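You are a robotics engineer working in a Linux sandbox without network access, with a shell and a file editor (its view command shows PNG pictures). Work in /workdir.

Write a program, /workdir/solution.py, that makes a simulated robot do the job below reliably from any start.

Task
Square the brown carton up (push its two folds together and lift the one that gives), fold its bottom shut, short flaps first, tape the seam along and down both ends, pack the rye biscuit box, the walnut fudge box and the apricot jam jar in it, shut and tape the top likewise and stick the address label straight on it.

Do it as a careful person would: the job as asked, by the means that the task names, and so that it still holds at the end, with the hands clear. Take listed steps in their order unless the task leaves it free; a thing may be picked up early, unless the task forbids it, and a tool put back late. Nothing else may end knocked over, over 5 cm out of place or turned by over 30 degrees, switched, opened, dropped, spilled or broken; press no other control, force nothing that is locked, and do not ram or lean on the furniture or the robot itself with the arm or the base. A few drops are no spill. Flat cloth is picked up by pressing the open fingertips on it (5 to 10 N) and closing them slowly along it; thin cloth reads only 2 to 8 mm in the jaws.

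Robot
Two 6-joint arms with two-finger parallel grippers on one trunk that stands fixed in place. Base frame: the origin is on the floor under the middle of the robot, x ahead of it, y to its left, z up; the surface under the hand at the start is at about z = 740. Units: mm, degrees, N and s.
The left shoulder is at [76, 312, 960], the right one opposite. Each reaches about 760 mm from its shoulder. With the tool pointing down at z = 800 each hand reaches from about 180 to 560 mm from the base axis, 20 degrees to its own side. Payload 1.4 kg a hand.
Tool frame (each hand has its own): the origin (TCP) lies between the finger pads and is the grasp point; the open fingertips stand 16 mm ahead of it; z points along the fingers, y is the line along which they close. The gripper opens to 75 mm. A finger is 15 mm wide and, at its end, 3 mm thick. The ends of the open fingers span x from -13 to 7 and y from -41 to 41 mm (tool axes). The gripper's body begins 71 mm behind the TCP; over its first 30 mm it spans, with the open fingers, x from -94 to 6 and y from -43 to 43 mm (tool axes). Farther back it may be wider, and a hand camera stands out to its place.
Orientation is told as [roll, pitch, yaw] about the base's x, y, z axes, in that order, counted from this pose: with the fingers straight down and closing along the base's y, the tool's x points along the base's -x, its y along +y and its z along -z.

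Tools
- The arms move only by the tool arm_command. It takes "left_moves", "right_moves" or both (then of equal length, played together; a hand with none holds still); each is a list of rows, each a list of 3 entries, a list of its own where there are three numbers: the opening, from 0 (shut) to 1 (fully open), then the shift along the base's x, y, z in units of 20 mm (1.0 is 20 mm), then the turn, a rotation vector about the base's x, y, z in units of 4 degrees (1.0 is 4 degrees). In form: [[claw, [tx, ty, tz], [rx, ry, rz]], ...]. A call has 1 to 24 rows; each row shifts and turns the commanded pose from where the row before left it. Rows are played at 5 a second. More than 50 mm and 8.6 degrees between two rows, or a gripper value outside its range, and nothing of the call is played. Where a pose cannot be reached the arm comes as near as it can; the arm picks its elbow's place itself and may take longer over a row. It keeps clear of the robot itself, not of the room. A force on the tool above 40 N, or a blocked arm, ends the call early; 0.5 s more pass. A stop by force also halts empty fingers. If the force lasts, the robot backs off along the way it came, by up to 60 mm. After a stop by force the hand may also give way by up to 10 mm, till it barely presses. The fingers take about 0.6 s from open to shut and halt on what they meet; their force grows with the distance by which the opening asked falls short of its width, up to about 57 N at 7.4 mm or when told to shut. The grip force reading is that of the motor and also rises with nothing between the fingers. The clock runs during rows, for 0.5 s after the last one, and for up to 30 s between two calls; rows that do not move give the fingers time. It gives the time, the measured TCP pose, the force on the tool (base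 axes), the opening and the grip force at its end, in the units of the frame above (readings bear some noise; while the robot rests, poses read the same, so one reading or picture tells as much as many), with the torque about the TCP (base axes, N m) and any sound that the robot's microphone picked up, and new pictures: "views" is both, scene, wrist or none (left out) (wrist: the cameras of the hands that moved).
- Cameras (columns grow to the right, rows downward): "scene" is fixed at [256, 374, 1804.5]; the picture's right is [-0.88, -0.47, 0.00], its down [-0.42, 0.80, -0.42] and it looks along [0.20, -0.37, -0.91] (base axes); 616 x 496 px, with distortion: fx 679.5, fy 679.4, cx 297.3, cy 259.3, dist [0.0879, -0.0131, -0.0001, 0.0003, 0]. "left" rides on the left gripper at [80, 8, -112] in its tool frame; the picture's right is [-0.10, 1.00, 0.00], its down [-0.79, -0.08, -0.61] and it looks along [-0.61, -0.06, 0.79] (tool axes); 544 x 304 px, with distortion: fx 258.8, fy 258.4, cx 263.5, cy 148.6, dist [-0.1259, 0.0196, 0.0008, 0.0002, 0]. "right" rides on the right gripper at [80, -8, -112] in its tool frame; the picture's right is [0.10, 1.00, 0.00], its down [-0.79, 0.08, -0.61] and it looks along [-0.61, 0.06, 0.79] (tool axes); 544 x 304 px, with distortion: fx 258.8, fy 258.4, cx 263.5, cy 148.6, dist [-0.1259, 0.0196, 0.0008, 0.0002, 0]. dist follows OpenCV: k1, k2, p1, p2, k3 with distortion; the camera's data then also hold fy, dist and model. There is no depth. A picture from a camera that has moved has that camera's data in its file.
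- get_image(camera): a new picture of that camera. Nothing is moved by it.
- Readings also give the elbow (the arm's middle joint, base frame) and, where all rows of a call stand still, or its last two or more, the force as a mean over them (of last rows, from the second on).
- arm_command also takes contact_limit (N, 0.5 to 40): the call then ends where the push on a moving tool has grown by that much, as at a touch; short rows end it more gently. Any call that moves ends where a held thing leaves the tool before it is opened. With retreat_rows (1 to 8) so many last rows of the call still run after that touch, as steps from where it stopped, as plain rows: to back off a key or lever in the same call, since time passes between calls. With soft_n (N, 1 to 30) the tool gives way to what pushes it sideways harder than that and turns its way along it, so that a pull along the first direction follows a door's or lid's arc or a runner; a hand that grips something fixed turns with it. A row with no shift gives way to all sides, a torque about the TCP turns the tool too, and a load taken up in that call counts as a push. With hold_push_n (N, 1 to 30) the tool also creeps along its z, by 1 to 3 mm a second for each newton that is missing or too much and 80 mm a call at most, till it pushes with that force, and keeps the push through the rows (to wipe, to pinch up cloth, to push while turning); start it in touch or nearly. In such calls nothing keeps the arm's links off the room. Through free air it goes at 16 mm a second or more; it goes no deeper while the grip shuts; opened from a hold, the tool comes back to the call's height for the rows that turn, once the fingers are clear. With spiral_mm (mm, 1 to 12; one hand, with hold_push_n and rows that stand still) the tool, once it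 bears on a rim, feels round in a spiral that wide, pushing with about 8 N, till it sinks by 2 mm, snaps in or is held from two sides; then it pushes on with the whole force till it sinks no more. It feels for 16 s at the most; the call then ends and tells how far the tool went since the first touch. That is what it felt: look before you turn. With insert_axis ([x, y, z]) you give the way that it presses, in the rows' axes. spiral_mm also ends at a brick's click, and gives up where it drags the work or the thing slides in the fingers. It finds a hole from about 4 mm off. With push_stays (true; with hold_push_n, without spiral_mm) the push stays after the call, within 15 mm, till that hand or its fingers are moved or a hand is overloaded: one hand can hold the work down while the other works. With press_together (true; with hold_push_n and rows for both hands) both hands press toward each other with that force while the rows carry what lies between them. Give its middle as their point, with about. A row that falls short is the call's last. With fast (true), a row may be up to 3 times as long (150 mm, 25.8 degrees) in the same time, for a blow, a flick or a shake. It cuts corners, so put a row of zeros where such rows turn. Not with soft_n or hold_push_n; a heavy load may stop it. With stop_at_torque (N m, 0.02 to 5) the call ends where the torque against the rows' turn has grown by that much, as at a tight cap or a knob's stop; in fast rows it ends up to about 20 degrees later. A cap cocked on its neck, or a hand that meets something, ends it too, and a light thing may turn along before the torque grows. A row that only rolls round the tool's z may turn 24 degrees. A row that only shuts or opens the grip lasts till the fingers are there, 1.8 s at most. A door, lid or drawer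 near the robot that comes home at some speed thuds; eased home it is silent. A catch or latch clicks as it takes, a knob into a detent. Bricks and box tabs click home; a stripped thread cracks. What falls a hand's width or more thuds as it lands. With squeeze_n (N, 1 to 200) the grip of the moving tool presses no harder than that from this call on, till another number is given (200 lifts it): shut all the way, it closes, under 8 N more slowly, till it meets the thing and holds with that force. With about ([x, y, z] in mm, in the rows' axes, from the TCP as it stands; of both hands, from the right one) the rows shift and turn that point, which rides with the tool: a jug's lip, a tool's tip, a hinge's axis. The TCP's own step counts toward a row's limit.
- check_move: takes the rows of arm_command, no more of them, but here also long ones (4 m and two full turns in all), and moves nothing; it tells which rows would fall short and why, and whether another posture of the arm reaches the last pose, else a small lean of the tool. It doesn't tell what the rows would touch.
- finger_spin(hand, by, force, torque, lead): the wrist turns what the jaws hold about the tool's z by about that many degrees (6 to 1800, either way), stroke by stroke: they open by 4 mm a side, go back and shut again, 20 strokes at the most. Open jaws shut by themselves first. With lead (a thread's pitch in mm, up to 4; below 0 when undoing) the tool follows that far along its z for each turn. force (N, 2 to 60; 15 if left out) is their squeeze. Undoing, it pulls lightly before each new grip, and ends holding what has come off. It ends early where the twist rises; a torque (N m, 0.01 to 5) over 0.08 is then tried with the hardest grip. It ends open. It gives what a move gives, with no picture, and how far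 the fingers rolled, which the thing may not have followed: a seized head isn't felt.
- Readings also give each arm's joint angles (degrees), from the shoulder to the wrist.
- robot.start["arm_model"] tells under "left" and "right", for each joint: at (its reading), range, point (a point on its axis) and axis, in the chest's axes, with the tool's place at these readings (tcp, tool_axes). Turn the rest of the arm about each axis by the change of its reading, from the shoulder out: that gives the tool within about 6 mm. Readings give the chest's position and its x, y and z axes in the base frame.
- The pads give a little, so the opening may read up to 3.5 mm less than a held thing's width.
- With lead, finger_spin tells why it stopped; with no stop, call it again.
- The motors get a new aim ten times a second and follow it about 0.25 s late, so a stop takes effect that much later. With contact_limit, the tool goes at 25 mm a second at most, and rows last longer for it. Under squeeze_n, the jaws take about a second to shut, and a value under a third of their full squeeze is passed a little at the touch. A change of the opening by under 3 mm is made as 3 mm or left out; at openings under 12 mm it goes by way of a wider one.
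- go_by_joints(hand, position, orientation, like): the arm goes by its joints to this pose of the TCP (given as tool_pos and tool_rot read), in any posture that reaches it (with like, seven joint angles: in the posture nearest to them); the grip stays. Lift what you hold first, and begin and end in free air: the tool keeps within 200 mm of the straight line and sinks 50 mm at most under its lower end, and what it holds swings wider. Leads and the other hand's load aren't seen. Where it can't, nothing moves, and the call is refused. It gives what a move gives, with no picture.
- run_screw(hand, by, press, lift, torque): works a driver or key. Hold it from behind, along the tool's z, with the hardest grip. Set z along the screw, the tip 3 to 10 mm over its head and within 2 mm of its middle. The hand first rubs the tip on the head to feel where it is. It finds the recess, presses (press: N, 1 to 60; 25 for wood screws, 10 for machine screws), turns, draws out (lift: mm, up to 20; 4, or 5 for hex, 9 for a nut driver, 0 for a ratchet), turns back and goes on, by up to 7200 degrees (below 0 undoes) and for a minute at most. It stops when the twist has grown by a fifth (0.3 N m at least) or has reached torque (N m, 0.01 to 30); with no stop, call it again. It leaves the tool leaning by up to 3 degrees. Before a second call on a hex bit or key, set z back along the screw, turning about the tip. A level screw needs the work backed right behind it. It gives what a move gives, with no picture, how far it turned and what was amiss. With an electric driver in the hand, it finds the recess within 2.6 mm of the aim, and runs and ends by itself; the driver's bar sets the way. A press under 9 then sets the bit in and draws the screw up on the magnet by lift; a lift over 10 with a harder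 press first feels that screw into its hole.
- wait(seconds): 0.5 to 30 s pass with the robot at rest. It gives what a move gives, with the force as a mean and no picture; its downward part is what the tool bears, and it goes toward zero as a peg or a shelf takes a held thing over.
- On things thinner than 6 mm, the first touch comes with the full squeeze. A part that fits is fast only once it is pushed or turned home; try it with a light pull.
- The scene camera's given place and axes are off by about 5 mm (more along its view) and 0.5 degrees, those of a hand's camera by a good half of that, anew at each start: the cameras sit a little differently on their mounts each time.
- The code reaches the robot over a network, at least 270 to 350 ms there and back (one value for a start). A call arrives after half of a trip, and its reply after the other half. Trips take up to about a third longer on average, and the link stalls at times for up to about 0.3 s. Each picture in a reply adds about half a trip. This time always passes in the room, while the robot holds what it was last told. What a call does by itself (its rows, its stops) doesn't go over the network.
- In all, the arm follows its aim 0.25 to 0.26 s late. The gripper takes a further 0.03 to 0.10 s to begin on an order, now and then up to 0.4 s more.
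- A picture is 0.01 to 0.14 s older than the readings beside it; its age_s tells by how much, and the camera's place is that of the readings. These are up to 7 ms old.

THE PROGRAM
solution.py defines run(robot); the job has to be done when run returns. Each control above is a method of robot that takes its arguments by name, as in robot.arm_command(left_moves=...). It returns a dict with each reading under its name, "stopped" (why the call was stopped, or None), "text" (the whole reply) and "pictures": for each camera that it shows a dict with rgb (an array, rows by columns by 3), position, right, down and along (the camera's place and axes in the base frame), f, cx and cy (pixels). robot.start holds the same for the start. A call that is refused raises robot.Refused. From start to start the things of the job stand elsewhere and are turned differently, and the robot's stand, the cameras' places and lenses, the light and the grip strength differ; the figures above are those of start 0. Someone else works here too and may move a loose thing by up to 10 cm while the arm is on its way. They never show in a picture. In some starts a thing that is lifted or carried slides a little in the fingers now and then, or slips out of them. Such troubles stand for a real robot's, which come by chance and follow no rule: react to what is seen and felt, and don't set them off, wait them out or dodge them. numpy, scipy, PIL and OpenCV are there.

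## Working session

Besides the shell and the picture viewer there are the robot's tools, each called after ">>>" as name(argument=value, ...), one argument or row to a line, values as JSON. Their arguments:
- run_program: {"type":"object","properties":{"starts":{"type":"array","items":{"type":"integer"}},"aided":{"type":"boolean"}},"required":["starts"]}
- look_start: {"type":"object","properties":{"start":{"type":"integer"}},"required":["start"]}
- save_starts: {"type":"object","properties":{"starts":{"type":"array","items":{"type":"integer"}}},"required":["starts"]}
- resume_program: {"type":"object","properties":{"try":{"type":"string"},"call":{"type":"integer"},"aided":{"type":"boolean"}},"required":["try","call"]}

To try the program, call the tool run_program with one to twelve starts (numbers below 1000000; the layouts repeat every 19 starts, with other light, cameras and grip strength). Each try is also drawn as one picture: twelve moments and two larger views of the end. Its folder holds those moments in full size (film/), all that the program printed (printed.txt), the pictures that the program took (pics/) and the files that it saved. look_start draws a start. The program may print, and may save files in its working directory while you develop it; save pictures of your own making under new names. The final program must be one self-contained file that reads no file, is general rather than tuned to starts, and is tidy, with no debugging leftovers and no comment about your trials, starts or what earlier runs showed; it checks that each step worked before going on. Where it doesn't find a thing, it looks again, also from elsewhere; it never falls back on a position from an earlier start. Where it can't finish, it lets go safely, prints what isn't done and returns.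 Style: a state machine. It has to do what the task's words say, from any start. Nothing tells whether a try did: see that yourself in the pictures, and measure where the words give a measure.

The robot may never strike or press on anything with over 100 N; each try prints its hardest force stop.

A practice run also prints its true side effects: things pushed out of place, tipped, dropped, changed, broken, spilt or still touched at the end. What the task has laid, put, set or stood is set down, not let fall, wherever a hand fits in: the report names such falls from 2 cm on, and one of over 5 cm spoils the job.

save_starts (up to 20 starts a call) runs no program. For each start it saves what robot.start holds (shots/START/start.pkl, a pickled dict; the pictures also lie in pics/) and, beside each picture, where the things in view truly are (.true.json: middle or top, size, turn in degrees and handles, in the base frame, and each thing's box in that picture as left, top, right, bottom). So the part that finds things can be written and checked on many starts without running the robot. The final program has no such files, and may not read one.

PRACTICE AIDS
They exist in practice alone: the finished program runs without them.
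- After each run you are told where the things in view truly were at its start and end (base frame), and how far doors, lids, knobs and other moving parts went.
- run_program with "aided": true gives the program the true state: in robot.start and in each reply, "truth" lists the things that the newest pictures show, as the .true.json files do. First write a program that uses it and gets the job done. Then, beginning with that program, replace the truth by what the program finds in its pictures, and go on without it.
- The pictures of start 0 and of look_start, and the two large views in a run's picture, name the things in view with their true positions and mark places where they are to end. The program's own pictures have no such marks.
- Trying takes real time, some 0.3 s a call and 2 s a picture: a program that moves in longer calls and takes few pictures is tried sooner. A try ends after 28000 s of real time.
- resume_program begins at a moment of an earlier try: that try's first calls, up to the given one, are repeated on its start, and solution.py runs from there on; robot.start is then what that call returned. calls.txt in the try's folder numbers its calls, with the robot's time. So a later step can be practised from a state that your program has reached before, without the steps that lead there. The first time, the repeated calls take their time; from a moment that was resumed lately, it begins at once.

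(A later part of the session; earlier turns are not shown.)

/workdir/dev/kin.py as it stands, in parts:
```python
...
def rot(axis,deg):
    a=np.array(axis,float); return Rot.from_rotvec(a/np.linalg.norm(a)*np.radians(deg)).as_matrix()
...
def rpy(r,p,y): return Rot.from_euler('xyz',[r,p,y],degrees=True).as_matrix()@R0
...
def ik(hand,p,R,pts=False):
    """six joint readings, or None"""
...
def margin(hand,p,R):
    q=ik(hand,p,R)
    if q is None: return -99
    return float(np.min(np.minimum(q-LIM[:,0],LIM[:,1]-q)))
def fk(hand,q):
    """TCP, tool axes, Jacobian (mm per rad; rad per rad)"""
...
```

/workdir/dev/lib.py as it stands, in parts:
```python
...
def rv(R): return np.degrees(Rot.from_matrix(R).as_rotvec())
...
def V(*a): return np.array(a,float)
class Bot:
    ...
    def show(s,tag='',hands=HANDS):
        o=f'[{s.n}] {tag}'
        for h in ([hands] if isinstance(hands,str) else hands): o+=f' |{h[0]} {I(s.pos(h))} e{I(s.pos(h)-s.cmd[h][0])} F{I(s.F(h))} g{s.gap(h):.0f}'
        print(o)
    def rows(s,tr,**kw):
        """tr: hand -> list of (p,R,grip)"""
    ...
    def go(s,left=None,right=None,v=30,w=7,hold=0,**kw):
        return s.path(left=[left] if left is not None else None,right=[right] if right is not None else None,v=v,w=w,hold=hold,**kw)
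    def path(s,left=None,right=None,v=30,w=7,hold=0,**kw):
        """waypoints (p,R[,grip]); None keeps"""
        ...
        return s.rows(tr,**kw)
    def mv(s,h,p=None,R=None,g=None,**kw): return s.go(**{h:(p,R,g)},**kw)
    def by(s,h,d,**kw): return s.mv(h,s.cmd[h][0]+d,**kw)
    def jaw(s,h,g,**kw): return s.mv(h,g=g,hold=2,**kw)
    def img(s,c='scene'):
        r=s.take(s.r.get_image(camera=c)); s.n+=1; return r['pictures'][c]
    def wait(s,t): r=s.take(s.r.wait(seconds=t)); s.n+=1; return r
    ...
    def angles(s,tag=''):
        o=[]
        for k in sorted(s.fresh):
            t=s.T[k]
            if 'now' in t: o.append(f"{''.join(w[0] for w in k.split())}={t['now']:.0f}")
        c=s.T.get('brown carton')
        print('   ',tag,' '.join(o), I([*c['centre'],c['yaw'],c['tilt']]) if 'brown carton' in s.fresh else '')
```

>>> resume_program(
  try="016_start7",
  call=33,
  aided=true,
)

```text
start 7: the program ran to its end; ended at 154 s after 32 calls; force stops 0; side effects: none; picture: runs/018_start7/film.png
truly, at the start (base frame, mm): brown carton middle [359.0, 25.0, 742.0], turned -90.0 degrees; rye biscuit box middle [400.0, 240.0, 760.0], turned -90.0 degrees; brown carton inside top [312.0, 25.0, 818.0], turned -90.0 degrees; walnut fudge box middle [305.0, 212.0, 758.0], turned -80.0 degrees; apricot jam jar middle [495.0, 230.0, 765.0], turned -90.0 degrees; address label middle [485.0, -320.0, 815.0], turned -90.0 degrees; brown carton back wall middle [359.0, -125.0, 751.0], turned to 178.0 degrees (shut 90.0, open 0.0); brown carton back bottom flap middle [268.0, -125.0, 751.0], turned to 0.0 degrees (shut 90.0, open 0.0); brown carton back top flap middle [451.0, -125.0, 751.0], turned to 0.0 degrees (shut 90.0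, open 0.0); brown carton front bottom flap middle [268.0, 25.0, 742.0], turned to 0.0 degrees (shut 90.0, open 0.0); brown carton left wall middle [359.0, 50.0, 748.0], turned to 2.0 degrees (shut 90.0, open 0.0); brown carton left bottom flap middle [272.0, 50.0, 748.0], turned to 0.0 degrees (shut 90.0, open 0.0); brown carton left top flap middle [447.0, 50.0, 748.0], turned to 0.0 degrees (shut 90.0, open 0.0); brown carton front top flap middle [451.0, 25.0, 742.0], turned to 0.0 degrees (shut 90.0, open 0.0); label feeder middle [515.0, -320.0, 777.0], turned -90.0 degrees; red tape gun middle [386.0, -455.0, 769.0], turned 0.0 degrees
truly, at the end (base frame, mm): brown carton middle [354.0, -56.0, 742.0], turned -91.0 degrees; rye biscuit box middle [400.0, 240.0, 760.0], turned -90.0 degrees; brown carton inside top [306.0, -55.0, 818.0], turned -91.0 degrees; walnut fudge box middle [304.0, 214.0, 758.0], turned -80.0 degrees; apricot jam jar middle [495.0, 230.0, 765.0], turned -90.0 degrees; address label middle [485.0, -320.0, 815.0], turned -90.0 degrees; brown carton back wall middle [352.0, -169.0, 843.0], turned to 139.4 degrees (shut 90.0, open 0.0); brown carton back bottom flap middle [261.0, -168.0, 843.0], turned to 0.0 degrees (shut 90.0, open 0.0); brown carton back top flap middle [443.0, -171.0, 843.0], turned to -0.0 degrees (shut 90.0, open 0.0); brown carton right bottom flap middle [264.0, -212.0, 791.0], turned to -0.0 degrees (shut 90.0, open 0.0); brown carton left wall middle [354.0, -11.0, 794.0], turned to 40.6 degrees (shut 90.0, open 0.0); brown carton left bottom flap middle [267.0, -10.0, 794.0], turned to 0.0 degrees (shut 90.0, open 0.0); brown carton left top flap middle [442.0, -13.0, 793.0], turned to 1.4 degrees (shut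 90.0, open 0.0); brown carton front bottom flap middle [262.0, -54.0, 742.0], turned to 0.2 degrees (shut 90.0, open 0.0); brown carton front top flap middle [445.0, -57.0, 742.0], turned to 0.3 degrees (shut 90.0, open 0.0); label feeder middle [515.0, -320.0, 777.0], turned -90.0 degrees
truly, parts that move: brown carton back wall turns from 90 (shut) to 0 (open) degrees: 178 at the start, 63.9 to 178 on the way, 139.4 at the end; brown carton back bottom flap turns from 90 (shut) to 0 (open) degrees: 0 at the start, 0 to 0 on the way, 0 at the end; brown carton back top flap turns from 90 (shut) to 0 (open) degrees: 0 at the start, 0 to 0 on the way, -0 at the end; brown carton front bottom flap turns from 90 (shut) to 0 (open) degrees: 0 at the start, 0 to 0.2 on the way, 0.2 at the end; brown carton left wall turns from 90 (shut) to 0 (open) degrees: 2 at the start, 2 to 116.2 on the way, 40.6 at the end; brown carton left bottom flap turns from 90 (shut) to 0 (open) degrees: 0 at the start, 0 to 0 on the way, 0 at the end; brown carton left top flap turns from 90 (shut) to 0 (open) degrees: 0 at the start, 0 to 1.4 on the way, 1.4 at the end; brown carton front top flap turns from 90 (shut) to 0 (open) degrees: 0 at the start, 0 to 0.3 on the way, 0.3 at the end
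    left away bbf=0 btf=-0 bw=119 fbf=0 ftf=0 lbf=0 lw=61 rbf=0 rtf=-0 rw=61 (355,-100,742,-89,0)
[8] touch |r (345,-249,889) e(0,2,0) F(0,-1,2) g0
     bbf=0 btf=-0 bw=123 fbf=0 ftf=0 lw=57 rbf=0 rtf=-0 rw=57 (354,-95,742,-89,0)
[11] 130 |r (344,-80,871) e(0,0,0) F(-2,-2,1) g0
     bbf=0 btf=-0 bw=135 fbf=0 ftf=0 lbf=0 ltf=1 lw=45 rbf=0 rw=45 (354,-59,742,-91,0)
    back bbf=0 btf=-0 bw=135 fbf=0 lbf=0 ltf=1 lw=45 rbf=0 rtf=-0 rw=45 (354,-59,742,-91,0)
[16] touch |r (346,-241,865) e(1,2,1) F(0,0,2) g0
     bbf=0 btf=-0 bw=137 fbf=0 lw=43 rbf=-0 rtf=-0 rw=43 (354,-57,742,-91,0)
[19] 140 |r (346,-20,856) e(1,2,2) F(-3,-2,0) g0
     bbf=0 btf=-0 bw=137 fbf=0 lbf=0 ltf=1 lw=43 rbf=-0 rtf=-0 rw=43 (354,-57,742,-91,0)
    back bbf=0 btf=-0 bw=137 fbf=0 lbf=0 ltf=1 lw=43 rbf=-0 rtf=-0 rw=43 (354,-57,742,-91,0)
[24] touch |r (346,-243,861) e(0,2,2) F(1,0,2) g0
     bbf=0 btf=-0 bw=139 fbf=0 lw=41 rbf=-0 rtf=-0 rw=41 (354,-56,742,-91,0)
[27] 150 |r (346,-6,839) e(2,2,1) F(0,-1,1) g0
     bbf=0 btf=-0 bw=139 fbf=0 lbf=0 ltf=1 lw=41 rbf=-0 rtf=-0 rw=41 (354,-56,742,-91,0)
    back bbf=0 btf=-0 bw=139 fbf=0 lbf=0 ltf=1 lw=41 rbf=-0 rtf=-0 rw=41 (354,-56,742,-91,0)
     bbf=0 btf=-0 bw=139 fbf=0 lbf=0 ltf=1 lw=41 rbf=-0 rtf=-0 rw=41 (354,-56,742,-91,0)
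```

```bash
cd /workdir; cat > solution.py <<'E'
import sys; sys.path.insert(0,'/workdir/dev')
from lib import *
def run(robot):
    b=Bot(robot); b.verb=25; D=rpy(0,0,0)
    RL=rpy(-33,0,0); RR=rpy(24,0,0); x=340; G=44
    tip=lambda t,R: t-R@V(0,0,16)
    def pose(y1,th,dz=0):
        t=np.radians(th); c=V(x,y1-200-150*np.cos(t),745+150*np.sin(t)) # top of fold 2
        low=V(0,-3-12/np.tan(t)*0+12*np.cos(t)/np.sin(t),-12+dz)
        return (tip(V(x,y1+3,748),RL),RL),(c+low-RR@V(0,-G/2,16),RR,G/75)
    b.mv('right',V(x-10,-240,900)); b.mv('left',*pose(112,48)[0])
    b.mv('right',pose(112,48)[1][0]+V(0,-10,30),RR,G/75,v=15);b.mv('right',pose(112,48)[1][0]+V(0,-10,0),v=15)
    P=[pose(112-(th-48)/42*120,th) for th in range(48,91,6)]
    b.path(left=[p[0] for p in P],right=[p[1] for p in P],v=8); b.img(); b.show(); b.angles()
    b.mv('right',*pose(-8,100)[1],v=6); b.img(); b.show(); b.angles()
    b.mv('right',*pose(-8,100,-8)[1],v=6); b.img(); b.show(); b.angles()
    b.by('left',V(0,110,50),v=15); b.mv('left',V(x,280,900),D); b.img(); b.angles('left away')
    for top in (130,140,150):
        b.path(right=[pose(-8,t,-8)[1] for t in np.arange(100,top+1,5)],v=8); b.img(); b.show(top,'right'); b.angles()
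        b.path(right=[pose(-8,t,-4)[1] for t in range(top,99,-5)],v=8); b.img(); b.angles('back')
        b.path(right=[pose(-8,t,0)[1] for t in range(100,74,-5)],v=8); b.img(); b.angles('back')
        b.path(right=[pose(-8,t,-8)[1] for t in range(75,101,5)],v=8);
E
```

```text
(no output)
```

>>> resume_program(
  try="012_start7",
  call=21,
  aided=true,
)

```text
start 7: the program ran to its end; ended at 115 s after 34 calls; force stops 0; side effects: parcel right is still touched; picture: runs/019_start7/film.png
truly, at the start (base frame, mm): brown carton middle [359.0, 25.0, 742.0], turned -90.0 degrees; rye biscuit box middle [400.0, 240.0, 760.0], turned -90.0 degrees; brown carton inside top [312.0, 25.0, 818.0], turned -90.0 degrees; walnut fudge box middle [305.0, 212.0, 758.0], turned -80.0 degrees; apricot jam jar middle [495.0, 230.0, 765.0], turned -90.0 degrees; address label middle [485.0, -320.0, 815.0], turned -90.0 degrees; brown carton back wall middle [359.0, -125.0, 751.0], turned to 178.0 degrees (shut 90.0, open 0.0); brown carton back bottom flap middle [268.0, -125.0, 751.0], turned to 0.0 degrees (shut 90.0, open 0.0); brown carton back top flap middle [451.0, -125.0, 751.0], turned to 0.0 degrees (shut 90.0, open 0.0); brown carton front bottom flap middle [268.0, 25.0, 742.0], turned to 0.0 degrees (shut 90.0, open 0.0); brown carton left wall middle [359.0, 50.0, 748.0], turned to 2.0 degrees (shut 90.0, open 0.0); brown carton left bottom flap middle [272.0, 50.0, 748.0], turned to 0.0 degrees (shut 90.0, open 0.0); brown carton left top flap middle [447.0, 50.0, 748.0], turned to 0.0 degrees (shut 90.0, open 0.0); brown carton front top flap middle [451.0, 25.0, 742.0], turned to 0.0 degrees (shut 90.0, open 0.0); label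 feeder middle [515.0, -320.0, 777.0], turned -90.0 degrees; red tape gun middle [386.0, -455.0, 769.0], turned 0.0 degrees
truly, at the end (base frame, mm): brown carton middle [347.0, -61.0, 742.0], turned -91.0 degrees; rye biscuit box middle [400.0, 240.0, 760.0], turned -90.0 degrees; walnut fudge box middle [304.0, 214.0, 758.0], turned -80.0 degrees; apricot jam jar middle [495.0, 230.0, 765.0], turned -90.0 degrees; address label middle [485.0, -320.0, 815.0], turned -90.0 degrees; brown carton right wall middle [346.0, -154.0, 818.0], turned to 96.5 degrees (shut 90.0, open 0.0); brown carton right bottom flap middle [258.0, -154.0, 818.0], turned to 0.0 degrees (shut 90.0, open 0.0); brown carton right top flap middle [433.0, -155.0, 818.0], turned to -0.0 degrees (shut 90.0, open 0.0); brown carton back wall middle [347.0, -44.0, 894.0], turned to 83.5 degrees (shut 90.0, open 0.0); brown carton back bottom flap middle [256.0, -43.0, 894.0], turned to 0.0 degrees (shut 90.0, open 0.0); brown carton back top flap middle [438.0, -45.0, 894.0], turned to -0.0 degrees (shut 90.0, open 0.0); brown carton front bottom flap middle [255.0, -60.0, 742.0], turned to 0.2 degrees (shut 90.0, open 0.0); brown carton left wall middle [348.0, 49.0, 818.0], turned to 96.5 degrees (shut 90.0, open 0.0); brown carton left bottom flap middle [261.0, 50.0, 818.0], turned to -0.0 degrees (shut 90.0, open 0.0); brown carton left top flap middle [435.0, 47.0, 818.0], turned to 1.2 degrees (shut 90.0, open 0.0); label feeder middle [515.0, -320.0, 777.0], turned -90.0 degrees
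truly, parts that move: brown carton back wall turns from 90 (shut) to 0 (open) degrees: 178 at the start, 45 to 178 on the way, 83.5 at the end; brown carton back bottom flap turns from 90 (shut) to 0 (open) degrees: 0 at the start, 0 to 0 on the way, 0 at the end; brown carton back top flap turns from 90 (shut) to 0 (open) degrees: 0 at the start, 0 to 0 on the way, -0 at the end; brown carton front bottom flap turns from 90 (shut) to 0 (open) degrees: 0 at the start, 0 to 0.2 on the way, 0.2 at the end; brown carton left wall turns from 90 (shut) to 0 (open) degrees: 2 at the start, 2 to 135.1 on the way, 96.5 at the end; brown carton left bottom flap turns from 90 (shut) to 0 (open) degrees: 0 at the start, 0 to 0 on the way, -0 at the end; brown carton left top flap turns from 90 (shut) to 0 (open) degrees: 0 at the start, 0 to 6.4 on the way, 1.2 at the end; brown carton front top flap turns from 90 (shut) to 0 (open) degrees: 0 at the start, 0 to 0.2 on the way, 0.2 at the end
[6]  |l (338,7,760) e(-2,3,-1) F(-2,2,-1) g0 |r (339,-199,907) e(-1,-1,0) F(2,0,0) g44
     bbf=0 btf=-0 bw=96 fbf=0 lbf=0 ltf=2 lw=84 rbf=0 rw=84 (349,-98,742,-90,0)
[8]  |l (338,6,760) e(-2,3,-1) F(-2,3,1) g0 |r (338,-176,906) e(-2,-3,1) F(-2,-3,2) g44
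     bbf=0 btf=-0 bw=87 fbf=0 lbf=0 ltf=2 lw=93 rbf=0 rw=93 (349,-98,742,-90,0)
[10]  |l (339,7,760) e(-1,3,-1) F(-1,5,1) g0 |r (338,-172,903) e(-2,1,7) F(2,-4,14) g45
     bbf=0 btf=-0 bw=85 fbf=0 lbf=0 ltf=6 lw=95 rbf=0 rw=95 (350,-98,742,-91,0)
    left away bbf=0 btf=-0 bw=83 fbf=0 lbf=0 ltf=1 lw=97 rbf=0 rw=97 (350,-98,742,-91,0)
[15] 130 |r (339,-105,870) e(-1,6,6) F(-2,1,3) g44
     bbf=0 btf=-0 bw=50 fbf=0 lbf=0 ltf=1 lw=130 rbf=0 rw=130 (350,-98,742,-91,0)
    back bbf=0 btf=-0 bw=78 fbf=0 lbf=0 ltf=1 lw=102 rbf=0 rtf=-0 rw=102 (350,-98,742,-91,0)
    back bbf=0 btf=-0 bw=106 fbf=0 ftf=0 lbf=0 lw=74 rbf=0 rw=74 (350,-98,742,-91,0)
[22] 140 |r (338,-93,858) e(-2,4,14) F(1,-8,22) g44
     bbf=0 btf=-0 bw=45 fbf=0 lbf=0 ltf=1 lw=135 rbf=0 rw=135 (349,-96,742,-91,0)
    back bbf=0 btf=-0 bw=77 fbf=0 lbf=0 ltf=1 lw=103 rbf=0 rtf=-0 rw=103 (349,-96,742,-91,0)
    back bbf=0 btf=-0 bw=99 fbf=0 lbf=0 lw=81 rbf=0 rtf=-0 rw=81 (349,-96,742,-91,0)
[29] 150 |r (334,-70,850) e(-6,19,26) F(-1,-10,29) g44
     bbf=0 btf=-0 bw=45 fbf=0 ftf=0 lbf=-0 lw=135 rbf=0 rtf=-0 rw=135 (346,-61,742,-91,0)
    back bbf=0 btf=-0 bw=77 fbf=0 lbf=-0 ltf=1 lw=103 rbf=0 rtf=-0 rw=103 (346,-89,742,-91,0)
    back bbf=0 btf=-0 bw=89 fbf=0 lw=91 rbf=0 rtf=-0 rw=91 (346,-89,742,-91,0)
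```

```bash
cd /workdir; grep -n "" runs/019_start7/calls.txt | sed -n 30,38p; cat > solution.py <<'E'
import sys; sys.path.insert(0,'/workdir/dev')
from lib import *
def run(robot):
    b=Bot(robot); b.verb=25; D=rpy(0,0,0)
    RL=rpy(-33,0,0); RR=rpy(24,0,0); x=340; G=44; b.grip['right']=G/75
    tip=lambda t,R: t-R@V(0,0,16)
    def pose(th,dz=0,y1=-8):
        t=np.radians(th); c=V(x,y1-200-150*np.cos(t),745+150*np.sin(t)) # top of fold 2
        low=V(0,-3+12*np.cos(t)/np.sin(t),-12+dz)
        return (c+low-RR@V(0,-G/2,16),RR,G/75)
    b.img(); b.angles()
    lo=100
    for hold in (0,0,20,0):
        b.path(right=[pose(t,-8) for t in np.arange(lo,136,5)],v=8); b.img(); b.show(hold,'right'); b.angles()
        if hold: b.wait(hold)
        b.path(right=[pose(t,0) for t in range(135,99,-5)]+[pose(t,3) for t in range(100,69,-5)],v=8); b.img(); b.angles('back')
        b.wait(5); b.img(); b.angles('5 s')
        lo=int(b.T['right wall']['now'])
        b.path(right=[pose(t,3) for t in range(70,lo+1,5)]+[pose(lo+3,-8)],v=8);
E
```

```text
30:30 59.5 s arm_command
31:31 59.8 s get_image
32:32 62.8 s arm_command
33:33 65.1 s arm_command
34:34 65.5 s get_image
35:35 69.1 s arm_command
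36:36 69.5 s get_image
37:37 73.1 s arm_command
38:38 73.4 s get_image
```

>>> resume_program(
  try="019_start7",
  call=34,
  aided=true,
)

```text
start 7: the program ran to its end; ended at 175 s after 34 calls; force stops 0; side effects: parcel back is still touched; picture: runs/020_start7/film.png
truly, at the start (base frame, mm): brown carton middle [359.0, 25.0, 742.0], turned -90.0 degrees; rye biscuit box middle [400.0, 240.0, 760.0], turned -90.0 degrees; brown carton inside top [312.0, 25.0, 818.0], turned -90.0 degrees; walnut fudge box middle [305.0, 212.0, 758.0], turned -80.0 degrees; apricot jam jar middle [495.0, 230.0, 765.0], turned -90.0 degrees; address label middle [485.0, -320.0, 815.0], turned -90.0 degrees; brown carton back wall middle [359.0, -125.0, 751.0], turned to 178.0 degrees (shut 90.0, open 0.0); brown carton back bottom flap middle [268.0, -125.0, 751.0], turned to 0.0 degrees (shut 90.0, open 0.0); brown carton back top flap middle [451.0, -125.0, 751.0], turned to 0.0 degrees (shut 90.0, open 0.0); brown carton front bottom flap middle [268.0, 25.0, 742.0], turned to 0.0 degrees (shut 90.0, open 0.0); brown carton left wall middle [359.0, 50.0, 748.0], turned to 2.0 degrees (shut 90.0, open 0.0); brown carton left bottom flap middle [272.0, 50.0, 748.0], turned to 0.0 degrees (shut 90.0, open 0.0); brown carton left top flap middle [447.0, 50.0, 748.0], turned to 0.0 degrees (shut 90.0, open 0.0); brown carton front top flap middle [451.0, 25.0, 742.0], turned to 0.0 degrees (shut 90.0, open 0.0); label feeder middle [515.0, -320.0, 777.0], turned -90.0 degrees; red tape gun middle [386.0, -455.0, 769.0], turned 0.0 degrees
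truly, at the end (base frame, mm): brown carton middle [351.0, -111.0, 742.0], turned -91.0 degrees; rye biscuit box middle [400.0, 240.0, 760.0], turned -90.0 degrees; walnut fudge box middle [304.0, 214.0, 758.0], turned -80.0 degrees; apricot jam jar middle [495.0, 230.0, 765.0], turned -90.0 degrees; address label middle [485.0, -320.0, 815.0], turned -90.0 degrees; brown carton right wall middle [349.0, -213.0, 819.0], turned to 90.1 degrees (shut 90.0, open 0.0); brown carton back wall middle [351.0, -111.0, 895.0], turned to 89.9 degrees (shut 90.0, open 0.0); brown carton right bottom flap middle [262.0, -212.0, 818.0], turned to 0.0 degrees (shut 90.0, open 0.0); brown carton right top flap middle [437.0, -214.0, 818.0], turned to -0.0 degrees (shut 90.0, open 0.0); brown carton back bottom flap middle [259.0, -110.0, 895.0], turned to 0.0 degrees (shut 90.0, open 0.0); brown carton back top flap middle [442.0, -112.0, 895.0], turned to -0.0 degrees (shut 90.0, open 0.0); brown carton front bottom flap middle [259.0, -110.0, 742.0], turned to 0.2 degrees (shut 90.0, open 0.0); brown carton left wall middle [352.0, -9.0, 819.0], turned to 90.1 degrees (shut 90.0, open 0.0); brown carton left bottom flap middle [264.0, -8.0, 819.0], turned to -0.0 degrees (shut 90.0, open 0.0); brown carton left top flap middle [439.0, -11.0, 819.0], turned to 1.2 degrees (shut 90.0, open 0.0); label feeder middle [515.0, -320.0, 777.0], turned -90.0 degrees
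truly, parts that move: brown carton back wall turns from 90 (shut) to 0 (open) degrees: 178 at the start, 45 to 178 on the way, 89.9 at the end; brown carton back bottom flap turns from 90 (shut) to 0 (open) degrees: 0 at the start, 0 to 0 on the way, 0 at the end; brown carton back top flap turns from 90 (shut) to 0 (open) degrees: 0 at the start, 0 to 0 on the way, -0 at the end; brown carton front bottom flap turns from 90 (shut) to 0 (open) degrees: 0 at the start, 0 to 0.2 on the way, 0.2 at the end; brown carton left wall turns from 90 (shut) to 0 (open) degrees: 2 at the start, 2 to 135 on the way, 90.1 at the end; brown carton left bottom flap turns from 90 (shut) to 0 (open) degrees: 0 at the start, 0 to 0 on the way, -0 at the end; brown carton left top flap turns from 90 (shut) to 0 (open) degrees: 0 at the start, 0 to 6.4 on the way, 1.2 at the end; brown carton front top flap turns from 90 (shut) to 0 (open) degrees: 0 at the start, 0 to 0.2 on the way, 0.2 at the end
     bbf=0 btf=-0 bw=83 fbf=0 lbf=0 ltf=1 lw=97 rbf=0 rw=97 (350,-98,742,-91,0)
[3] 0 |r (339,-106,859) e(-1,-2,4) F(0,-10,19) g44
     bbf=0 btf=-0 bw=45 fbf=0 lbf=0 ltf=1 lw=135 rbf=0 rw=135 (351,-111,742,-91,0)
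    back bbf=0 btf=-0 bw=101 fbf=0 lbf=0 lw=79 rbf=0 rtf=-0 rw=79 (351,-110,742,-91,0)
    5 s bbf=0 btf=-0 bw=101 fbf=0 lbf=0 lw=79 rbf=0 rtf=-0 rw=79 (351,-110,742,-91,0)
[11] 0 |r (340,-106,860) e(0,1,2) F(-2,-4,12) g44
     bbf=0 btf=-0 bw=45 fbf=0 lbf=0 ltf=1 lw=135 rbf=0 rw=135 (351,-110,742,-91,0)
    back bbf=0 btf=-0 bw=102 fbf=0 lbf=0 lw=78 rbf=0 rtf=-0 rw=78 (351,-110,742,-91,0)
    5 s bbf=0 btf=-0 bw=102 fbf=0 lbf=0 lw=78 rbf=0 rtf=-0 rw=78 (351,-110,742,-91,0)
[19] 20 |r (340,-106,860) e(0,1,2) F(-2,-4,12) g44
     bbf=0 btf=-0 bw=45 fbf=0 lbf=0 ltf=1 lw=135 rbf=0 rw=135 (351,-110,742,-91,0)
    back bbf=0 btf=-0 bw=102 fbf=0 lbf=-0 lw=78 rbf=0 rtf=-0 rw=78 (351,-109,742,-91,0)
    5 s bbf=0 btf=-0 bw=102 fbf=0 lbf=-0 lw=78 rbf=0 rtf=-0 rw=78 (351,-109,742,-91,0)
[28] 0 |r (341,-108,861) e(1,0,1) F(0,0,6) g44
     bbf=0 btf=-0 bw=45 fbf=0 lbf=-0 ltf=1 lw=135 rbf=0 rw=135 (351,-111,742,-91,0)
    back bbf=0 btf=-0 bw=102 fbf=0 lbf=-0 lw=78 rbf=0 rtf=0 rw=78 (351,-111,742,-91,0)
    5 s bbf=0 btf=-0 bw=102 fbf=0 ftf=0 lw=78 rbf=0 rtf=-0 rw=78 (351,-111,742,-91,0)
```

```bash
cd /workdir; cat > solution.py <<'E'
import sys; sys.path.insert(0,'/workdir/dev')
from lib import *
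def run(robot):
    b=Bot(robot); b.verb=90; D=rpy(0,0,0)
    b.go(left=(V(330,330,950),D),right=(V(303,-472,860),D,.7)); b.img(); b.img('right')
    b.mv('right',V(303,-472,764),v=12); b.show('down','right'); b.img('right')
    b.jaw('right',0); b.show('grip','right'); print(b.last['right_grip_force'])
    b.wait(1); print(b.last['right_mean force'],b.last['right_wrist_torque'])
    b.mv('right',V(303,-472,880),v=12); b.wait(1); b.show('up','right'); print(b.last['right_mean force'],b.last['right_wrist_torque'],b.last['right_tool_rot']); b.img(); b.img('right')
    print(b.T['red tape gun'])
    # working pose
    def G(al):
        a=np.radians(al); gx=V(0,-np.sin(a),-np.cos(a)); gz=-X; return np.c_[gx,np.cross(gz,gx),gz]
    for al in (0,30,60,90):
        for P in (V(359,-150,800),V(359,0,800)):
            R=G(al)@D; p=P+G(al)@V(-224.5,33.5,-5); print(al,p,ik('right',p,R))
E
```

```text
(no output)
```

>>> run_program(
  starts=[7],
  aided=true,
)

```text
start 7: the program ran to its end; ended at 17 s after 11 calls; force stops 0; side effects: parcel gun is still touched; picture: runs/021_start7/film.png
truly, at the start (base frame, mm): brown carton middle [359.0, 25.0, 742.0], turned -90.0 degrees; rye biscuit box middle [400.0, 240.0, 760.0], turned -90.0 degrees; brown carton inside top [312.0, 25.0, 818.0], turned -90.0 degrees; walnut fudge box middle [305.0, 212.0, 758.0], turned -80.0 degrees; apricot jam jar middle [495.0, 230.0, 765.0], turned -90.0 degrees; address label middle [485.0, -320.0, 815.0], turned -90.0 degrees; brown carton back wall middle [359.0, -125.0, 751.0], turned to 178.0 degrees (shut 90.0, open 0.0); brown carton back bottom flap middle [268.0, -125.0, 751.0], turned to 0.0 degrees (shut 90.0, open 0.0); brown carton back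 top flap middle [451.0, -125.0, 751.0], turned to 0.0 degrees (shut 90.0, open 0.0); brown carton front bottom flap middle [268.0, 25.0, 742.0], turned to 0.0 degrees (shut 90.0, open 0.0); brown carton left wall middle [359.0, 50.0, 748.0], turned to 2.0 degrees (shut 90.0, open 0.0); brown carton left bottom flap middle [272.0, 50.0, 748.0], turned to 0.0 degrees (shut 90.0, open 0.0); brown carton left top flap middle [447.0, 50.0, 748.0], turned to 0.0 degrees (shut 90.0, open 0.0); brown carton front top flap middle [451.0, 25.0, 742.0], turned to 0.0 degrees (shut 90.0, open 0.0); label feeder middle [515.0, -320.0, 777.0], turned -90.0 degrees; red tape gun middle [386.0, -455.0, 769.0], turned 0.0 degrees
truly, at the end (base frame, mm): brown carton middle [359.0, 25.0, 742.0], turned -90.0 degrees; rye biscuit box middle [400.0, 240.0, 760.0], turned -90.0 degrees; brown carton inside top [312.0, 25.0, 818.0], turned -90.0 degrees; walnut fudge box middle [305.0, 212.0, 758.0], turned -80.0 degrees; apricot jam jar middle [495.0, 230.0, 765.0], turned -90.0 degrees; address label middle [485.0, -320.0, 815.0], turned -90.0 degrees; red tape gun middle [381.0, -452.0, 877.0], turned 0.0 degrees; label feeder middle [515.0, -320.0, 777.0], turned -90.0 degrees; brown carton left wall middle [359.0, 50.0, 748.0], turned to 2.0 degrees (shut 90.0, open 0.0); brown carton right bottom flap middle [272.0, -150.0, 744.0], turned to -0.0 degrees (shut 90.0, open 0.0); brown carton left bottom flap middle [272.0, 50.0, 748.0], turned to 0.0 degrees (shut 90.0, open 0.0); brown carton right wall middle [360.0, -150.0, 744.0], turned to 2.0 degrees (shut 90.0, open 0.0); brown carton left top flap middle [447.0, 50.0, 748.0], turned to 0.0 degrees (shut 90.0, open 0.0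); brown carton back bottom flap middle [268.0, -125.0, 751.0], turned to 0.0 degrees (shut 90.0, open 0.0); brown carton back wall middle [359.0, -125.0, 751.0], turned to 178.0 degrees (shut 90.0, open 0.0); brown carton front bottom flap middle [268.0, 25.0, 742.0], turned to 0.0 degrees (shut 90.0, open 0.0)
truly, parts that move: brown carton back wall turns from 90 (shut) to 0 (open) degrees: 178 at the start, 178 to 178 on the way, 178 at the end; brown carton back bottom flap turns from 90 (shut) to 0 (open) degrees: 0 at the start, 0 to 0 on the way, 0 at the end; brown carton back top flap turns from 90 (shut) to 0 (open) degrees: 0 at the start, 0 to 0 on the way, 0 at the end; brown carton front bottom flap turns from 90 (shut) to 0 (open) degrees: 0 at the start, 0 to 0 on the way, 0 at the end; brown carton left wall turns from 90 (shut) to 0 (open) degrees: 2 at the start, 2 to 2 on the way, 2 at the end; brown carton left bottom flap turns from 90 (shut) to 0 (open) degrees: 0 at the start, 0 to 0 on the way, 0 at the end; brown carton left top flap turns from 90 (shut) to 0 (open) degrees: 0 at the start, 0 to 0 on the way, 0 at the end; brown carton front top flap turns from 90 (shut) to 0 (open) degrees: 0 at the start, 0 to 0 on the way, 0 at the end
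[4] down |r (303,-473,765) e(0,-1,1) F(0,0,2) g53
[6] grip |r (303,-473,764) e(0,-1,0) F(-2,0,4) g22
53.4
[-2.03, -0.73, 2.82] [0.19, -0.12, -0.06]
[9] up |r (299,-472,877) e(-4,0,-3) F(0,0,-5) g22
[0.35, -0.05, -5.57] [-0.05, 0.42, 0.02] [0.0, 1.4, -0.2]
{'name': 'red tape gun', 'centre': [381.0, -452.0, 877.0], 'size': [307.0, 125.0, 58.0], 'yaw': 0.0, 'tilt': 3, 'foot_top_z': [841.0, 914.0], 'handles': [[288.0, -469.0, 881.0]]}
0 [ 364.  -183.5 1024.5] [ 40.2   4.  174.1 -88.1 130.2 180. ]
0 [ 364.   -33.5 1024.5] [ 62.7  20.9 146.6 -77.5 152.7 180. ]
30 [ 364.   -66.8 1011.2] [ 56.9  17.2 158.  -85.2 146.9 150. ]
30 [ 364.    83.2 1011.2] [ 69.1  33.9 124.7 -68.6 159.1 150. ]
60 [364.   27.7 941.3] [ 64.6  39.3 140.8 -90.1 154.6 120. ]
60 [364.  177.7 941.3] [ 72.6  53.2 102.6 -65.8 162.6 120. ]
90 [364.   74.5 833.5] [ 67.4  62.  124.7 -96.7 157.4  90. ]
90 [364.  224.5 833.5] [ 74.   73.6  82.9 -66.6 164.   90. ]
```

```bash
cd /workdir; cat > dev/gs.py <<'E'
from lib import *
D=rpy(0,0,0)
def G(t,al):
    a=np.radians(al); gx=-t*np.sin(a)-Z*np.cos(a); gz=np.cross(Z,t); return np.c_[gx,np.cross(gz,gx),gz]
def grasp(beta,flip=False):
    R=rot(Y,-beta)@D
    if flip: R=R@rot(Z,180); return V(-170,33.5,-5),R
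    lever=224.5-min(52,52*max(beta,0)/40)+max(0,-beta)*1.5
    return V(-lever,33.5,-5),R
def best(c,T,beta,top,flip=False,verb=False):
    t=rot(Z,T)@X; p0,R0_=grasp(beta,flip); out=[]
    for s,z,als in ((-112,top-50,(0,)),(-112,top,(0,)),(-100,top+12,(0,10,20,30,40,50)),(0,top+12,(0,10,20,30,40,50,60)),(100,top+12,(30,40,50,60,70)),(112,top,(55,65,75)),(112,top-50,(55,)),(112,top-50,(25,))):
        m=[]
        for al in als:
            g=G(t,al); P=V(*c,z)+t*s; m.append((margin('right',P+g@p0,g@R0_),al))
        out.append(max(m))
        if verb:
            g=G(t,max(m)[1]); print(s,z,max(m)[1],P+g@p0,ik('right',P+g@p0,g@R0_))
    return min(out)[0]
if __name__=='__main__':
  for flip in (False,True):
    for top in (921,846):
      for beta in ((0,10,20,30,45) if not flip else (0,15,30)):
        r=[]
        for cx in (380,420,460,500):
            for cy in (-160,-100,-40,20,80):
                for T in range(-180,180,5): r.append((best((cx,cy),T,beta,top,flip),cx,cy,T))
        r.sort(reverse=True); print(flip,top,beta,[(round(a),b,c,d) for a,b,c,d in r[:6]], 'x<=420:',[(round(a),b,c,d) for a,b,c,d in r if b<=420][:3])
E
cd dev; time python3 gs.py
```

```text
False 921 0 [(-62, 500, 80, 170), (-62, 500, 80, 165), (-62, 500, 80, 160), (-62, 500, 80, 155), (-62, 500, 80, 150), (-62, 500, 80, 145)] x<=420: [(-62, 420, 80, 175), (-62, 420, 80, 170), (-62, 420, 80, 165)]
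False 921 10 [(-3, 380, -160, 175), (-4, 420, -100, -180), (-5, 380, -40, -170), (-5, 380, -100, -175), (-8, 420, -160, 170), (-9, 380, -100, -180)] x<=420: [(-3, 380, -160, 175), (-4, 420, -100, -180), (-5, 380, -40, -170)]
False 921 20 [(0, 420, -160, 170), (-5, 380, -100, -180), (-7, 420, -100, 175), (-7, 380, -40, -175), (-7, 380, -160, 175), (-8, 460, -160, 165)] x<=420: [(0, 420, -160, 170), (-5, 380, -100, -180), (-7, 420, -100, 175)]
False 921 30 [(-5, 380, -100, -180), (-6, 420, -160, 165), (-7, 380, -100, 175), (-12, 420, -100, 170), (-12, 380, -40, -180), (-13, 460, -160, 160)] x<=420: [(-5, 380, -100, -180), (-6, 420, -160, 165), (-7, 380, -100, 175)]
False 921 45 [(-18, 380, -100, 175), (-20, 420, -100, 165), (-20, 380, -40, 175), (-22, 420, -160, 160), (-26, 380, -100, 170), (-27, 460, -160, 150)] x<=420: [(-18, 380, -100, 175), (-20, 420, -100, 165), (-20, 380, -40, 175)]
False 846 0 [(-62, 500, 80, 170), (-62, 500, 80, 165), (-62, 500, 80, 160), (-62, 500, 80, 155), (-62, 500, 80, 150), (-62, 500, 80, 145)] x<=420: [(-62, 420, 80, 175), (-62, 420, 80, 170), (-62, 420, 80, 165)]
False 846 10 [(-7, 380, -160, -180), (-17, 420, 20, -170), (-19, 460, -40, -180), (-20, 380, 20, -165), (-20, 500, -160, 165), (-21, 500, -100, 170)] x<=420: [(-7, 380, -160, -180), (-17, 420, 20, -170), (-20, 380, 20, -165)]
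False 846 20 [(1, 380, -160, -180), (-10, 460, -100, 175), (-11, 380, 20, -170), (-13, 420, -40, -180), (-13, 460, -100, 170), (-13, 380, -100, -175)] x<=420: [(1, 380, -160, -180), (-11, 380, 20, -170), (-13, 420, -40, -180)]
False 846 30 [(-2, 380, -160, -180), (-9, 460, -100, 170), (-10, 380, -160, -175), (-10, 420, -40, -180), (-11, 500, -160, 160), (-12, 420, -160, 175)] x<=420: [(-2, 380, -160, -180), (-10, 380, -160, -175), (-10, 420, -40, -180)]
False 846 45 [(-9, 380, -40, -175), (-9, 420, -100, 175), (-10, 380, -160, -175), (-12, 460, -160, 160), (-13, 380, -40, -180), (-13, 420, -100, 170)] x<=420: [(-9, 380, -40, -175), (-9, 420, -100, 175), (-10, 380, -160, -175)]
True 921 0 [(47, 500, 80, 125), (45, 500, 80, 120), (45, 500, 80, 130), (44, 500, 20, 120), (44, 460, 80, 125), (43, 460, 80, 130)] x<=420: [(42, 420, 80, 130), (41, 420, 80, 125), (41, 380, 80, 130)]
True 921 15 [(54, 500, 80, 145), (52, 500, 20, 140), (50, 460, 80, 145), (50, 460, 80, 150), (50, 500, 80, 140), (50, 420, 80, 150)] x<=420: [(50, 420, 80, 150), (48, 380, 80, 155), (47, 420, 80, 155)]
True 921 30 [(42, 420, 20, 155), (41, 380, 80, 160), (40, 460, -40, 145), (40, 380, 20, 160), (40, 500, -100, 135), (40, 460, -100, 145)] x<=420: [(42, 420, 20, 155), (41, 380, 80, 160), (40, 380, 20, 160)]
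True 846 0 [(34, 500, 80, 130), (32, 500, 80, 125), (30, 500, 80, 120), (29, 460, 80, 130), (29, 500, 80, 135), (28, 500, 80, 115)] x<=420: [(26, 420, 80, 135), (25, 420, 80, 130), (24, 420, 80, 125)]
True 846 15 [(46, 500, 80, 140), (46, 460, 80, 140), (45, 500, 80, 135), (43, 500, 20, 130), (42, 500, 20, 135), (42, 460, 20, 135)] x<=420: [(41, 420, 80, 140), (40, 420, 80, 145), (40, 380, 80, 145)]
True 846 30 [(46, 420, 80, 160), (46, 500, -40, 145), (46, 460, 20, 155), (45, 380, 80, 165), (44, 500, 20, 145), (43, 460, 20, 150)] x<=420: [(46, 420, 80, 160), (45, 380, 80, 165), (42, 420, 20, 155)]
real	0m56.900s
user	0m56.375s
sys	0m0.105s
```

```bash
cd /workdir; cat > solution.py <<'E'
import sys; sys.path.insert(0,'/workdir/dev')
from lib import *
D=rpy(0,0,0)
def G(t,al):
    a=np.radians(al); gx=-t*np.sin(a)-Z*np.cos(a); gz=np.cross(Z,t); return np.c_[gx,np.cross(gz,gx),gz]
def run(robot):
    b=Bot(robot); b.verb=90
    b.go(left=(V(330,330,950),D),right=(V(300,-472,860),D,.7)); b.img()
    b.mv('right',V(300,-472,768),v=12); b.jaw('right',0)
    c=V(424,-447,0); b.by('right',V(0,0,20),v=10)
    P=[(c+rot(Z,a)@(V(300,-472,788)-c),rot(Z,a)@D) for a in range(0,56,5)]
    b.path(right=P); b.by('right',V(0,0,-20),v=6); b.jaw('right',.7); b.by('right',V(0,0,90)); b.img(); g=b.T['red tape gun']; print(g)
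    Rg=rot(Z,g['yaw']); o=V(*g['centre'])+Rg@V(141.5,-50.5,0)
    R=Rg@rot(Z,-180)@D; p=o+Rg@V(-175,33.5,-5); print(p,ik('right',p,R))
    b.path(right=[(p+V(0,0,90),Rg@rot(Z,a)@D) for a in (-60,-120,-180)],w=8); b.img('right')
    b.mv('right',p,v=12); b.show('down','right'); b.jaw('right',0); b.show('grip','right'); b.img('right'); b.img()
    b.by('right',V(0,0,150),v=15); b.wait(1); b.show('up','right'); print(b.last['right_mean force'],b.last['right_wrist_torque'],b.last['right_tool_rot']); b.img(); print(b.T['red tape gun'])
    t=rot(Z,120)@X
    def tool(P,al): g=G(t,al); return P+g@V(-175,33.5,-5),g@rot(Z,180)@D
    b.mv('right',*tool(V(400,-170,860),45)); b.img(); b.img('right'); b.show('work','right'); print(b.T['red tape gun'],b.last['right_wrist_torque'])
    b.mv('left',V(400,90,830),rpy(-20,0,0),0); b.mv('left',V(400,90,757),v=8); b.show()
E
```

```text
(no output)
```

>>> run_program(
  starts=[7],
  aided=true,
)

```text
start 7: the program ran to its end; ended at 44 s after 24 calls; force stops 0; side effects: parcel left is still touched; parcel gun is still touched; picture: runs/022_start7/film.png
truly, at the start (base frame, mm): brown carton middle [359.0, 25.0, 742.0], turned -90.0 degrees; rye biscuit box middle [400.0, 240.0, 760.0], turned -90.0 degrees; brown carton inside top [312.0, 25.0, 818.0], turned -90.0 degrees; walnut fudge box middle [305.0, 212.0, 758.0], turned -80.0 degrees; apricot jam jar middle [495.0, 230.0, 765.0], turned -90.0 degrees; address label middle [485.0, -320.0, 815.0], turned -90.0 degrees; brown carton back wall middle [359.0, -125.0, 751.0], turned to 178.0 degrees (shut 90.0, open 0.0); brown carton back bottom flap middle [268.0, -125.0, 751.0], turned to 0.0 degrees (shut 90.0, open 0.0); brown carton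 back top flap middle [451.0, -125.0, 751.0], turned to 0.0 degrees (shut 90.0, open 0.0); brown carton front bottom flap middle [268.0, 25.0, 742.0], turned to 0.0 degrees (shut 90.0, open 0.0); brown carton left wall middle [359.0, 50.0, 748.0], turned to 2.0 degrees (shut 90.0, open 0.0); brown carton left bottom flap middle [272.0, 50.0, 748.0], turned to 0.0 degrees (shut 90.0, open 0.0); brown carton left top flap middle [447.0, 50.0, 748.0], turned to 0.0 degrees (shut 90.0, open 0.0); brown carton front top flap middle [451.0, 25.0, 742.0], turned to 0.0 degrees (shut 90.0, open 0.0); label feeder middle [515.0, -320.0, 777.0], turned -90.0 degrees; red tape gun middle [386.0, -455.0, 769.0], turned 0.0 degrees
truly, at the end (base frame, mm): brown carton middle [359.0, 25.0, 742.0], turned -90.0 degrees; rye biscuit box middle [400.0, 240.0, 760.0], turned -90.0 degrees; brown carton inside top [312.0, 25.0, 819.0], turned -90.0 degrees; walnut fudge box middle [305.0, 212.0, 758.0], turned -80.0 degrees; apricot jam jar middle [495.0, 230.0, 765.0], turned -90.0 degrees; address label middle [485.0, -320.0, 815.0], turned -90.0 degrees; red tape gun middle [410.0, -385.0, 944.0], turned 23.0 degrees; brown carton left wall middle [359.0, 50.0, 748.0], turned to 2.0 degrees (shut 90.0, open 0.0); brown carton left top flap middle [447.0, 50.0, 748.0], turned to 0.0 degrees (shut 90.0, open 0.0); brown carton front top flap middle [451.0, 25.0, 742.0], turned to 0.1 degrees (shut 90.0, open 0.0); brown carton left bottom flap middle [272.0, 50.0, 748.0], turned to 0.0 degrees (shut 90.0, open 0.0); brown carton front bottom flap middle [268.0, 25.0, 742.0], turned to 0.0 degrees (shut 90.0, open 0.0); label feeder middle [515.0, -320.0, 777.0], turned -90.0 degrees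; brown carton back wall middle [360.0, -125.0, 751.0], turned to 178.0 degrees (shut 90.0, open 0.0); brown carton back top flap middle [451.0, -125.0, 751.0], turned to 0.0 degrees (shut 90.0, open 0.0); brown carton back bottom flap middle [268.0, -125.0, 751.0], turned to 0.0 degrees (shut 90.0, open 0.0)
truly, parts that move: brown carton back wall turns from 90 (shut) to 0 (open) degrees: 178 at the start, 178 to 178 on the way, 178 at the end; brown carton back bottom flap turns from 90 (shut) to 0 (open) degrees: 0 at the start, 0 to 0 on the way, 0 at the end; brown carton back top flap turns from 90 (shut) to 0 (open) degrees: 0 at the start, 0 to 0 on the way, 0 at the end; brown carton front bottom flap turns from 90 (shut) to 0 (open) degrees: 0 at the start, 0 to 0 on the way, 0 at the end; brown carton left wall turns from 90 (shut) to 0 (open) degrees: 2 at the start, 2 to 2 on the way, 2 at the end; brown carton left bottom flap turns from 90 (shut) to 0 (open) degrees: 0 at the start, 0 to 0 on the way, 0 at the end; brown carton left top flap turns from 90 (shut) to 0 (open) degrees: 0 at the start, 0 to 0 on the way, 0 at the end; brown carton front top flap turns from 90 (shut) to 0 (open) degrees: 0 at the start, 0 to 0.1 on the way, 0.1 at the end
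{'name': 'red tape gun', 'centre': [411.0, -481.0, 769.0], 'size': [307.0, 125.0, 58.0], 'yaw': 55.0, 'tilt': 0, 'foot_top_z': [740.0, 798.0], 'handles': [[371.0, -567.0, 769.0]]}
[ 405.7 -518.2  764. ] [-38.4  43.9  95.1  40.9  90.   86.6]
[13] down |r (404,-518,765) e(-2,0,1) F(0,0,1) g53
[14] grip |r (406,-519,764) e(0,-1,0) F(0,0,0) g22
[18] up |r (405,-522,908) e(-1,-4,-6) F(1,-1,-5) g22
[0.49, -0.2, -5.32] [-0.22, 0.02, 0.01] [-0.2, -1.3, -125.0]
{'name': 'red tape gun', 'centre': [408.0, -484.0, 910.0], 'size': [307.0, 125.0, 58.0], 'yaw': 55.0, 'tilt': 2, 'foot_top_z': [876.0, 945.0], 'handles': [[369.0, -571.0, 913.0]]}
  LIMIT right [ 390.7 -390.6  941.3] [ -32.7    9.7 -162.8] [-33.8  25.7  91.1  84.8  63.2 121. ]
  LIMIT right [ 388.6 -372.4  945.1] [ -37.7    9.2 -168.5] [-32.9  23.7  95.2  84.5  58.3 125.8]
  LIMIT right [ 386.4 -354.2  949. ] [ -42.6    8.2 -174.1] [-31.9  21.3  99.6  83.5  53.2 130.8]
  LIMIT right [ 384.3 -336.   952.9] [ -47.3    6.8 -179.6] [-30.6  18.7 104.4  81.7  47.8 136.3]
  LIMIT right [ 382.1 -317.7  956.8] [-51.9   4.9 175.1] [-29.1  15.5 109.5  79.   42.3 142.7]
  LIMIT right [ 380.  -299.5  960.7] [-56.3   2.7 170. ] [-27.1  11.9 114.9  74.8  36.6 150.5]
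  LIMIT right [ 377.9 -281.3  964.6] [-60.4   0.  165. ] [-24.7   7.3 120.9  68.4  31.  160.8]
  LIMIT right [ 375.7 -263.1  968.5] [-64.3  -3.  160.3] [-21.7   1.3 127.8  58.   25.8 175.4]
  LIMIT right [ 373.6 -244.9  972.4] [-68.   -6.3 155.7] [ -18.    -6.8  136.5   41.    22.2 -163.1]
  LIMIT right [ 371.4 -226.6  976.3] [-71.4  -9.8 151.3] [ -13.3  -16.   146.9   16.6   21.8 -135.3]
  [20] note ['right hand out of reach, approached as far as the arm can: row 7 (row 7: joint 6 at its en']
[22] work |r (388,-409,932) e(0,0,0) F(0,0,-4) g22
{'name': 'red tape gun', 'centre': [410.0, -385.0, 944.0], 'size': [307.0, 125.0, 58.0], 'yaw': 23.0, 'tilt': 28, 'foot_top_z': [881.0, 1007.0], 'handles': [[330.0, -436.0, 931.0]]} [-0.21, 0.17, 0.06]
[24]  |l (400,90,764) e(0,0,6) F(-2,3,10) g0 |r (388,-409,932) e(0,0,0) F(1,-1,-5) g22
```

```bash
cd /workdir; python3 - <<'E'
s=open('dev/lib.py').read()
s=s.replace("    def mv(s,h,","""    def swing(s,left=None,right=None,v=35,w=8,**kw):
        W={h:x for h,x in (('left',left),('right',right)) if x is not None}
        q={h:(ik(h,*s.cmd[h]),ik(h,*W[h][:2])) for h in W}
        for h in W:
            if margin(h,*W[h][:2])<0: print('swing LIMIT',h,q[h][1]); raise SystemExit
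        n=1
        while True:
            tr={h:[fk(h,a+(c-a)*i/n)[:2] for i in range(n+1)] for h,(a,c) in q.items()}
            k=max(max(np.linalg.norm(B[0]-A[0])/v,np.linalg.norm(rv(B[1]@A[1].T))/w) for h in W for A,B in zip(tr[h],tr[h][1:]))
            if k<=1: break
            n=max(n+1,int(n*k))
        return s.rows({h:[(*x,W[h][2] if len(W[h])>2 else s.grip[h]) for x in tr[h][1:]] for h in W},**kw)
    def mv(s,h,""")
open('dev/lib.py','w').write(s)
E
cat > dev/gun.py <<'E'
from lib import *
D=rpy(0,0,0)
def G(t,al):
    a=np.radians(al); gx=-t*np.sin(a)-Z*np.cos(a); gz=np.cross(Z,t); return np.c_[gx,np.cross(gz,gx),gz]
def tool(t,P,al): g=G(t,al); return P+g@V(-175,33.5,-5),g@rot(Z,180)@D
E
cat > solution.py <<'E'
import sys; sys.path.insert(0,'/workdir/dev')
from gun import *
def run(robot):
    b=Bot(robot); b.verb=90
    t=rot(Z,120)@X; P=V(400,-170,860)
    b.by('right',V(0,0,30))
    b.swing(right=tool(t,P,45)); b.img(); b.img('right'); b.show('work','right'); print(b.T['red tape gun'],b.last['right_wrist_torque'],b.last['right_joint angles'])
    b.mv('left',V(400,90,830),rpy(-20,0,0),0); b.mv('left',V(400,90,757),v=8); b.show()
    P[2]=790; b.mv('right',*tool(t,P,45)); b.show('','right')
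    for z in (770,760,750,740):
        P[2]=z; b.mv('right',*tool(t,P,45),v=5); b.show(z,'right'); print(b.last['right_wrist_torque'])
    b.img(); b.img('left')
    for k in range(4):
        P=P+t*25; b.mv('right',*tool(t,P,45),v=5); b.show(k,'right'); print(b.last['right_wrist_torque'])
    b.img(); b.img('left')
E
```

```text
(no output)
```

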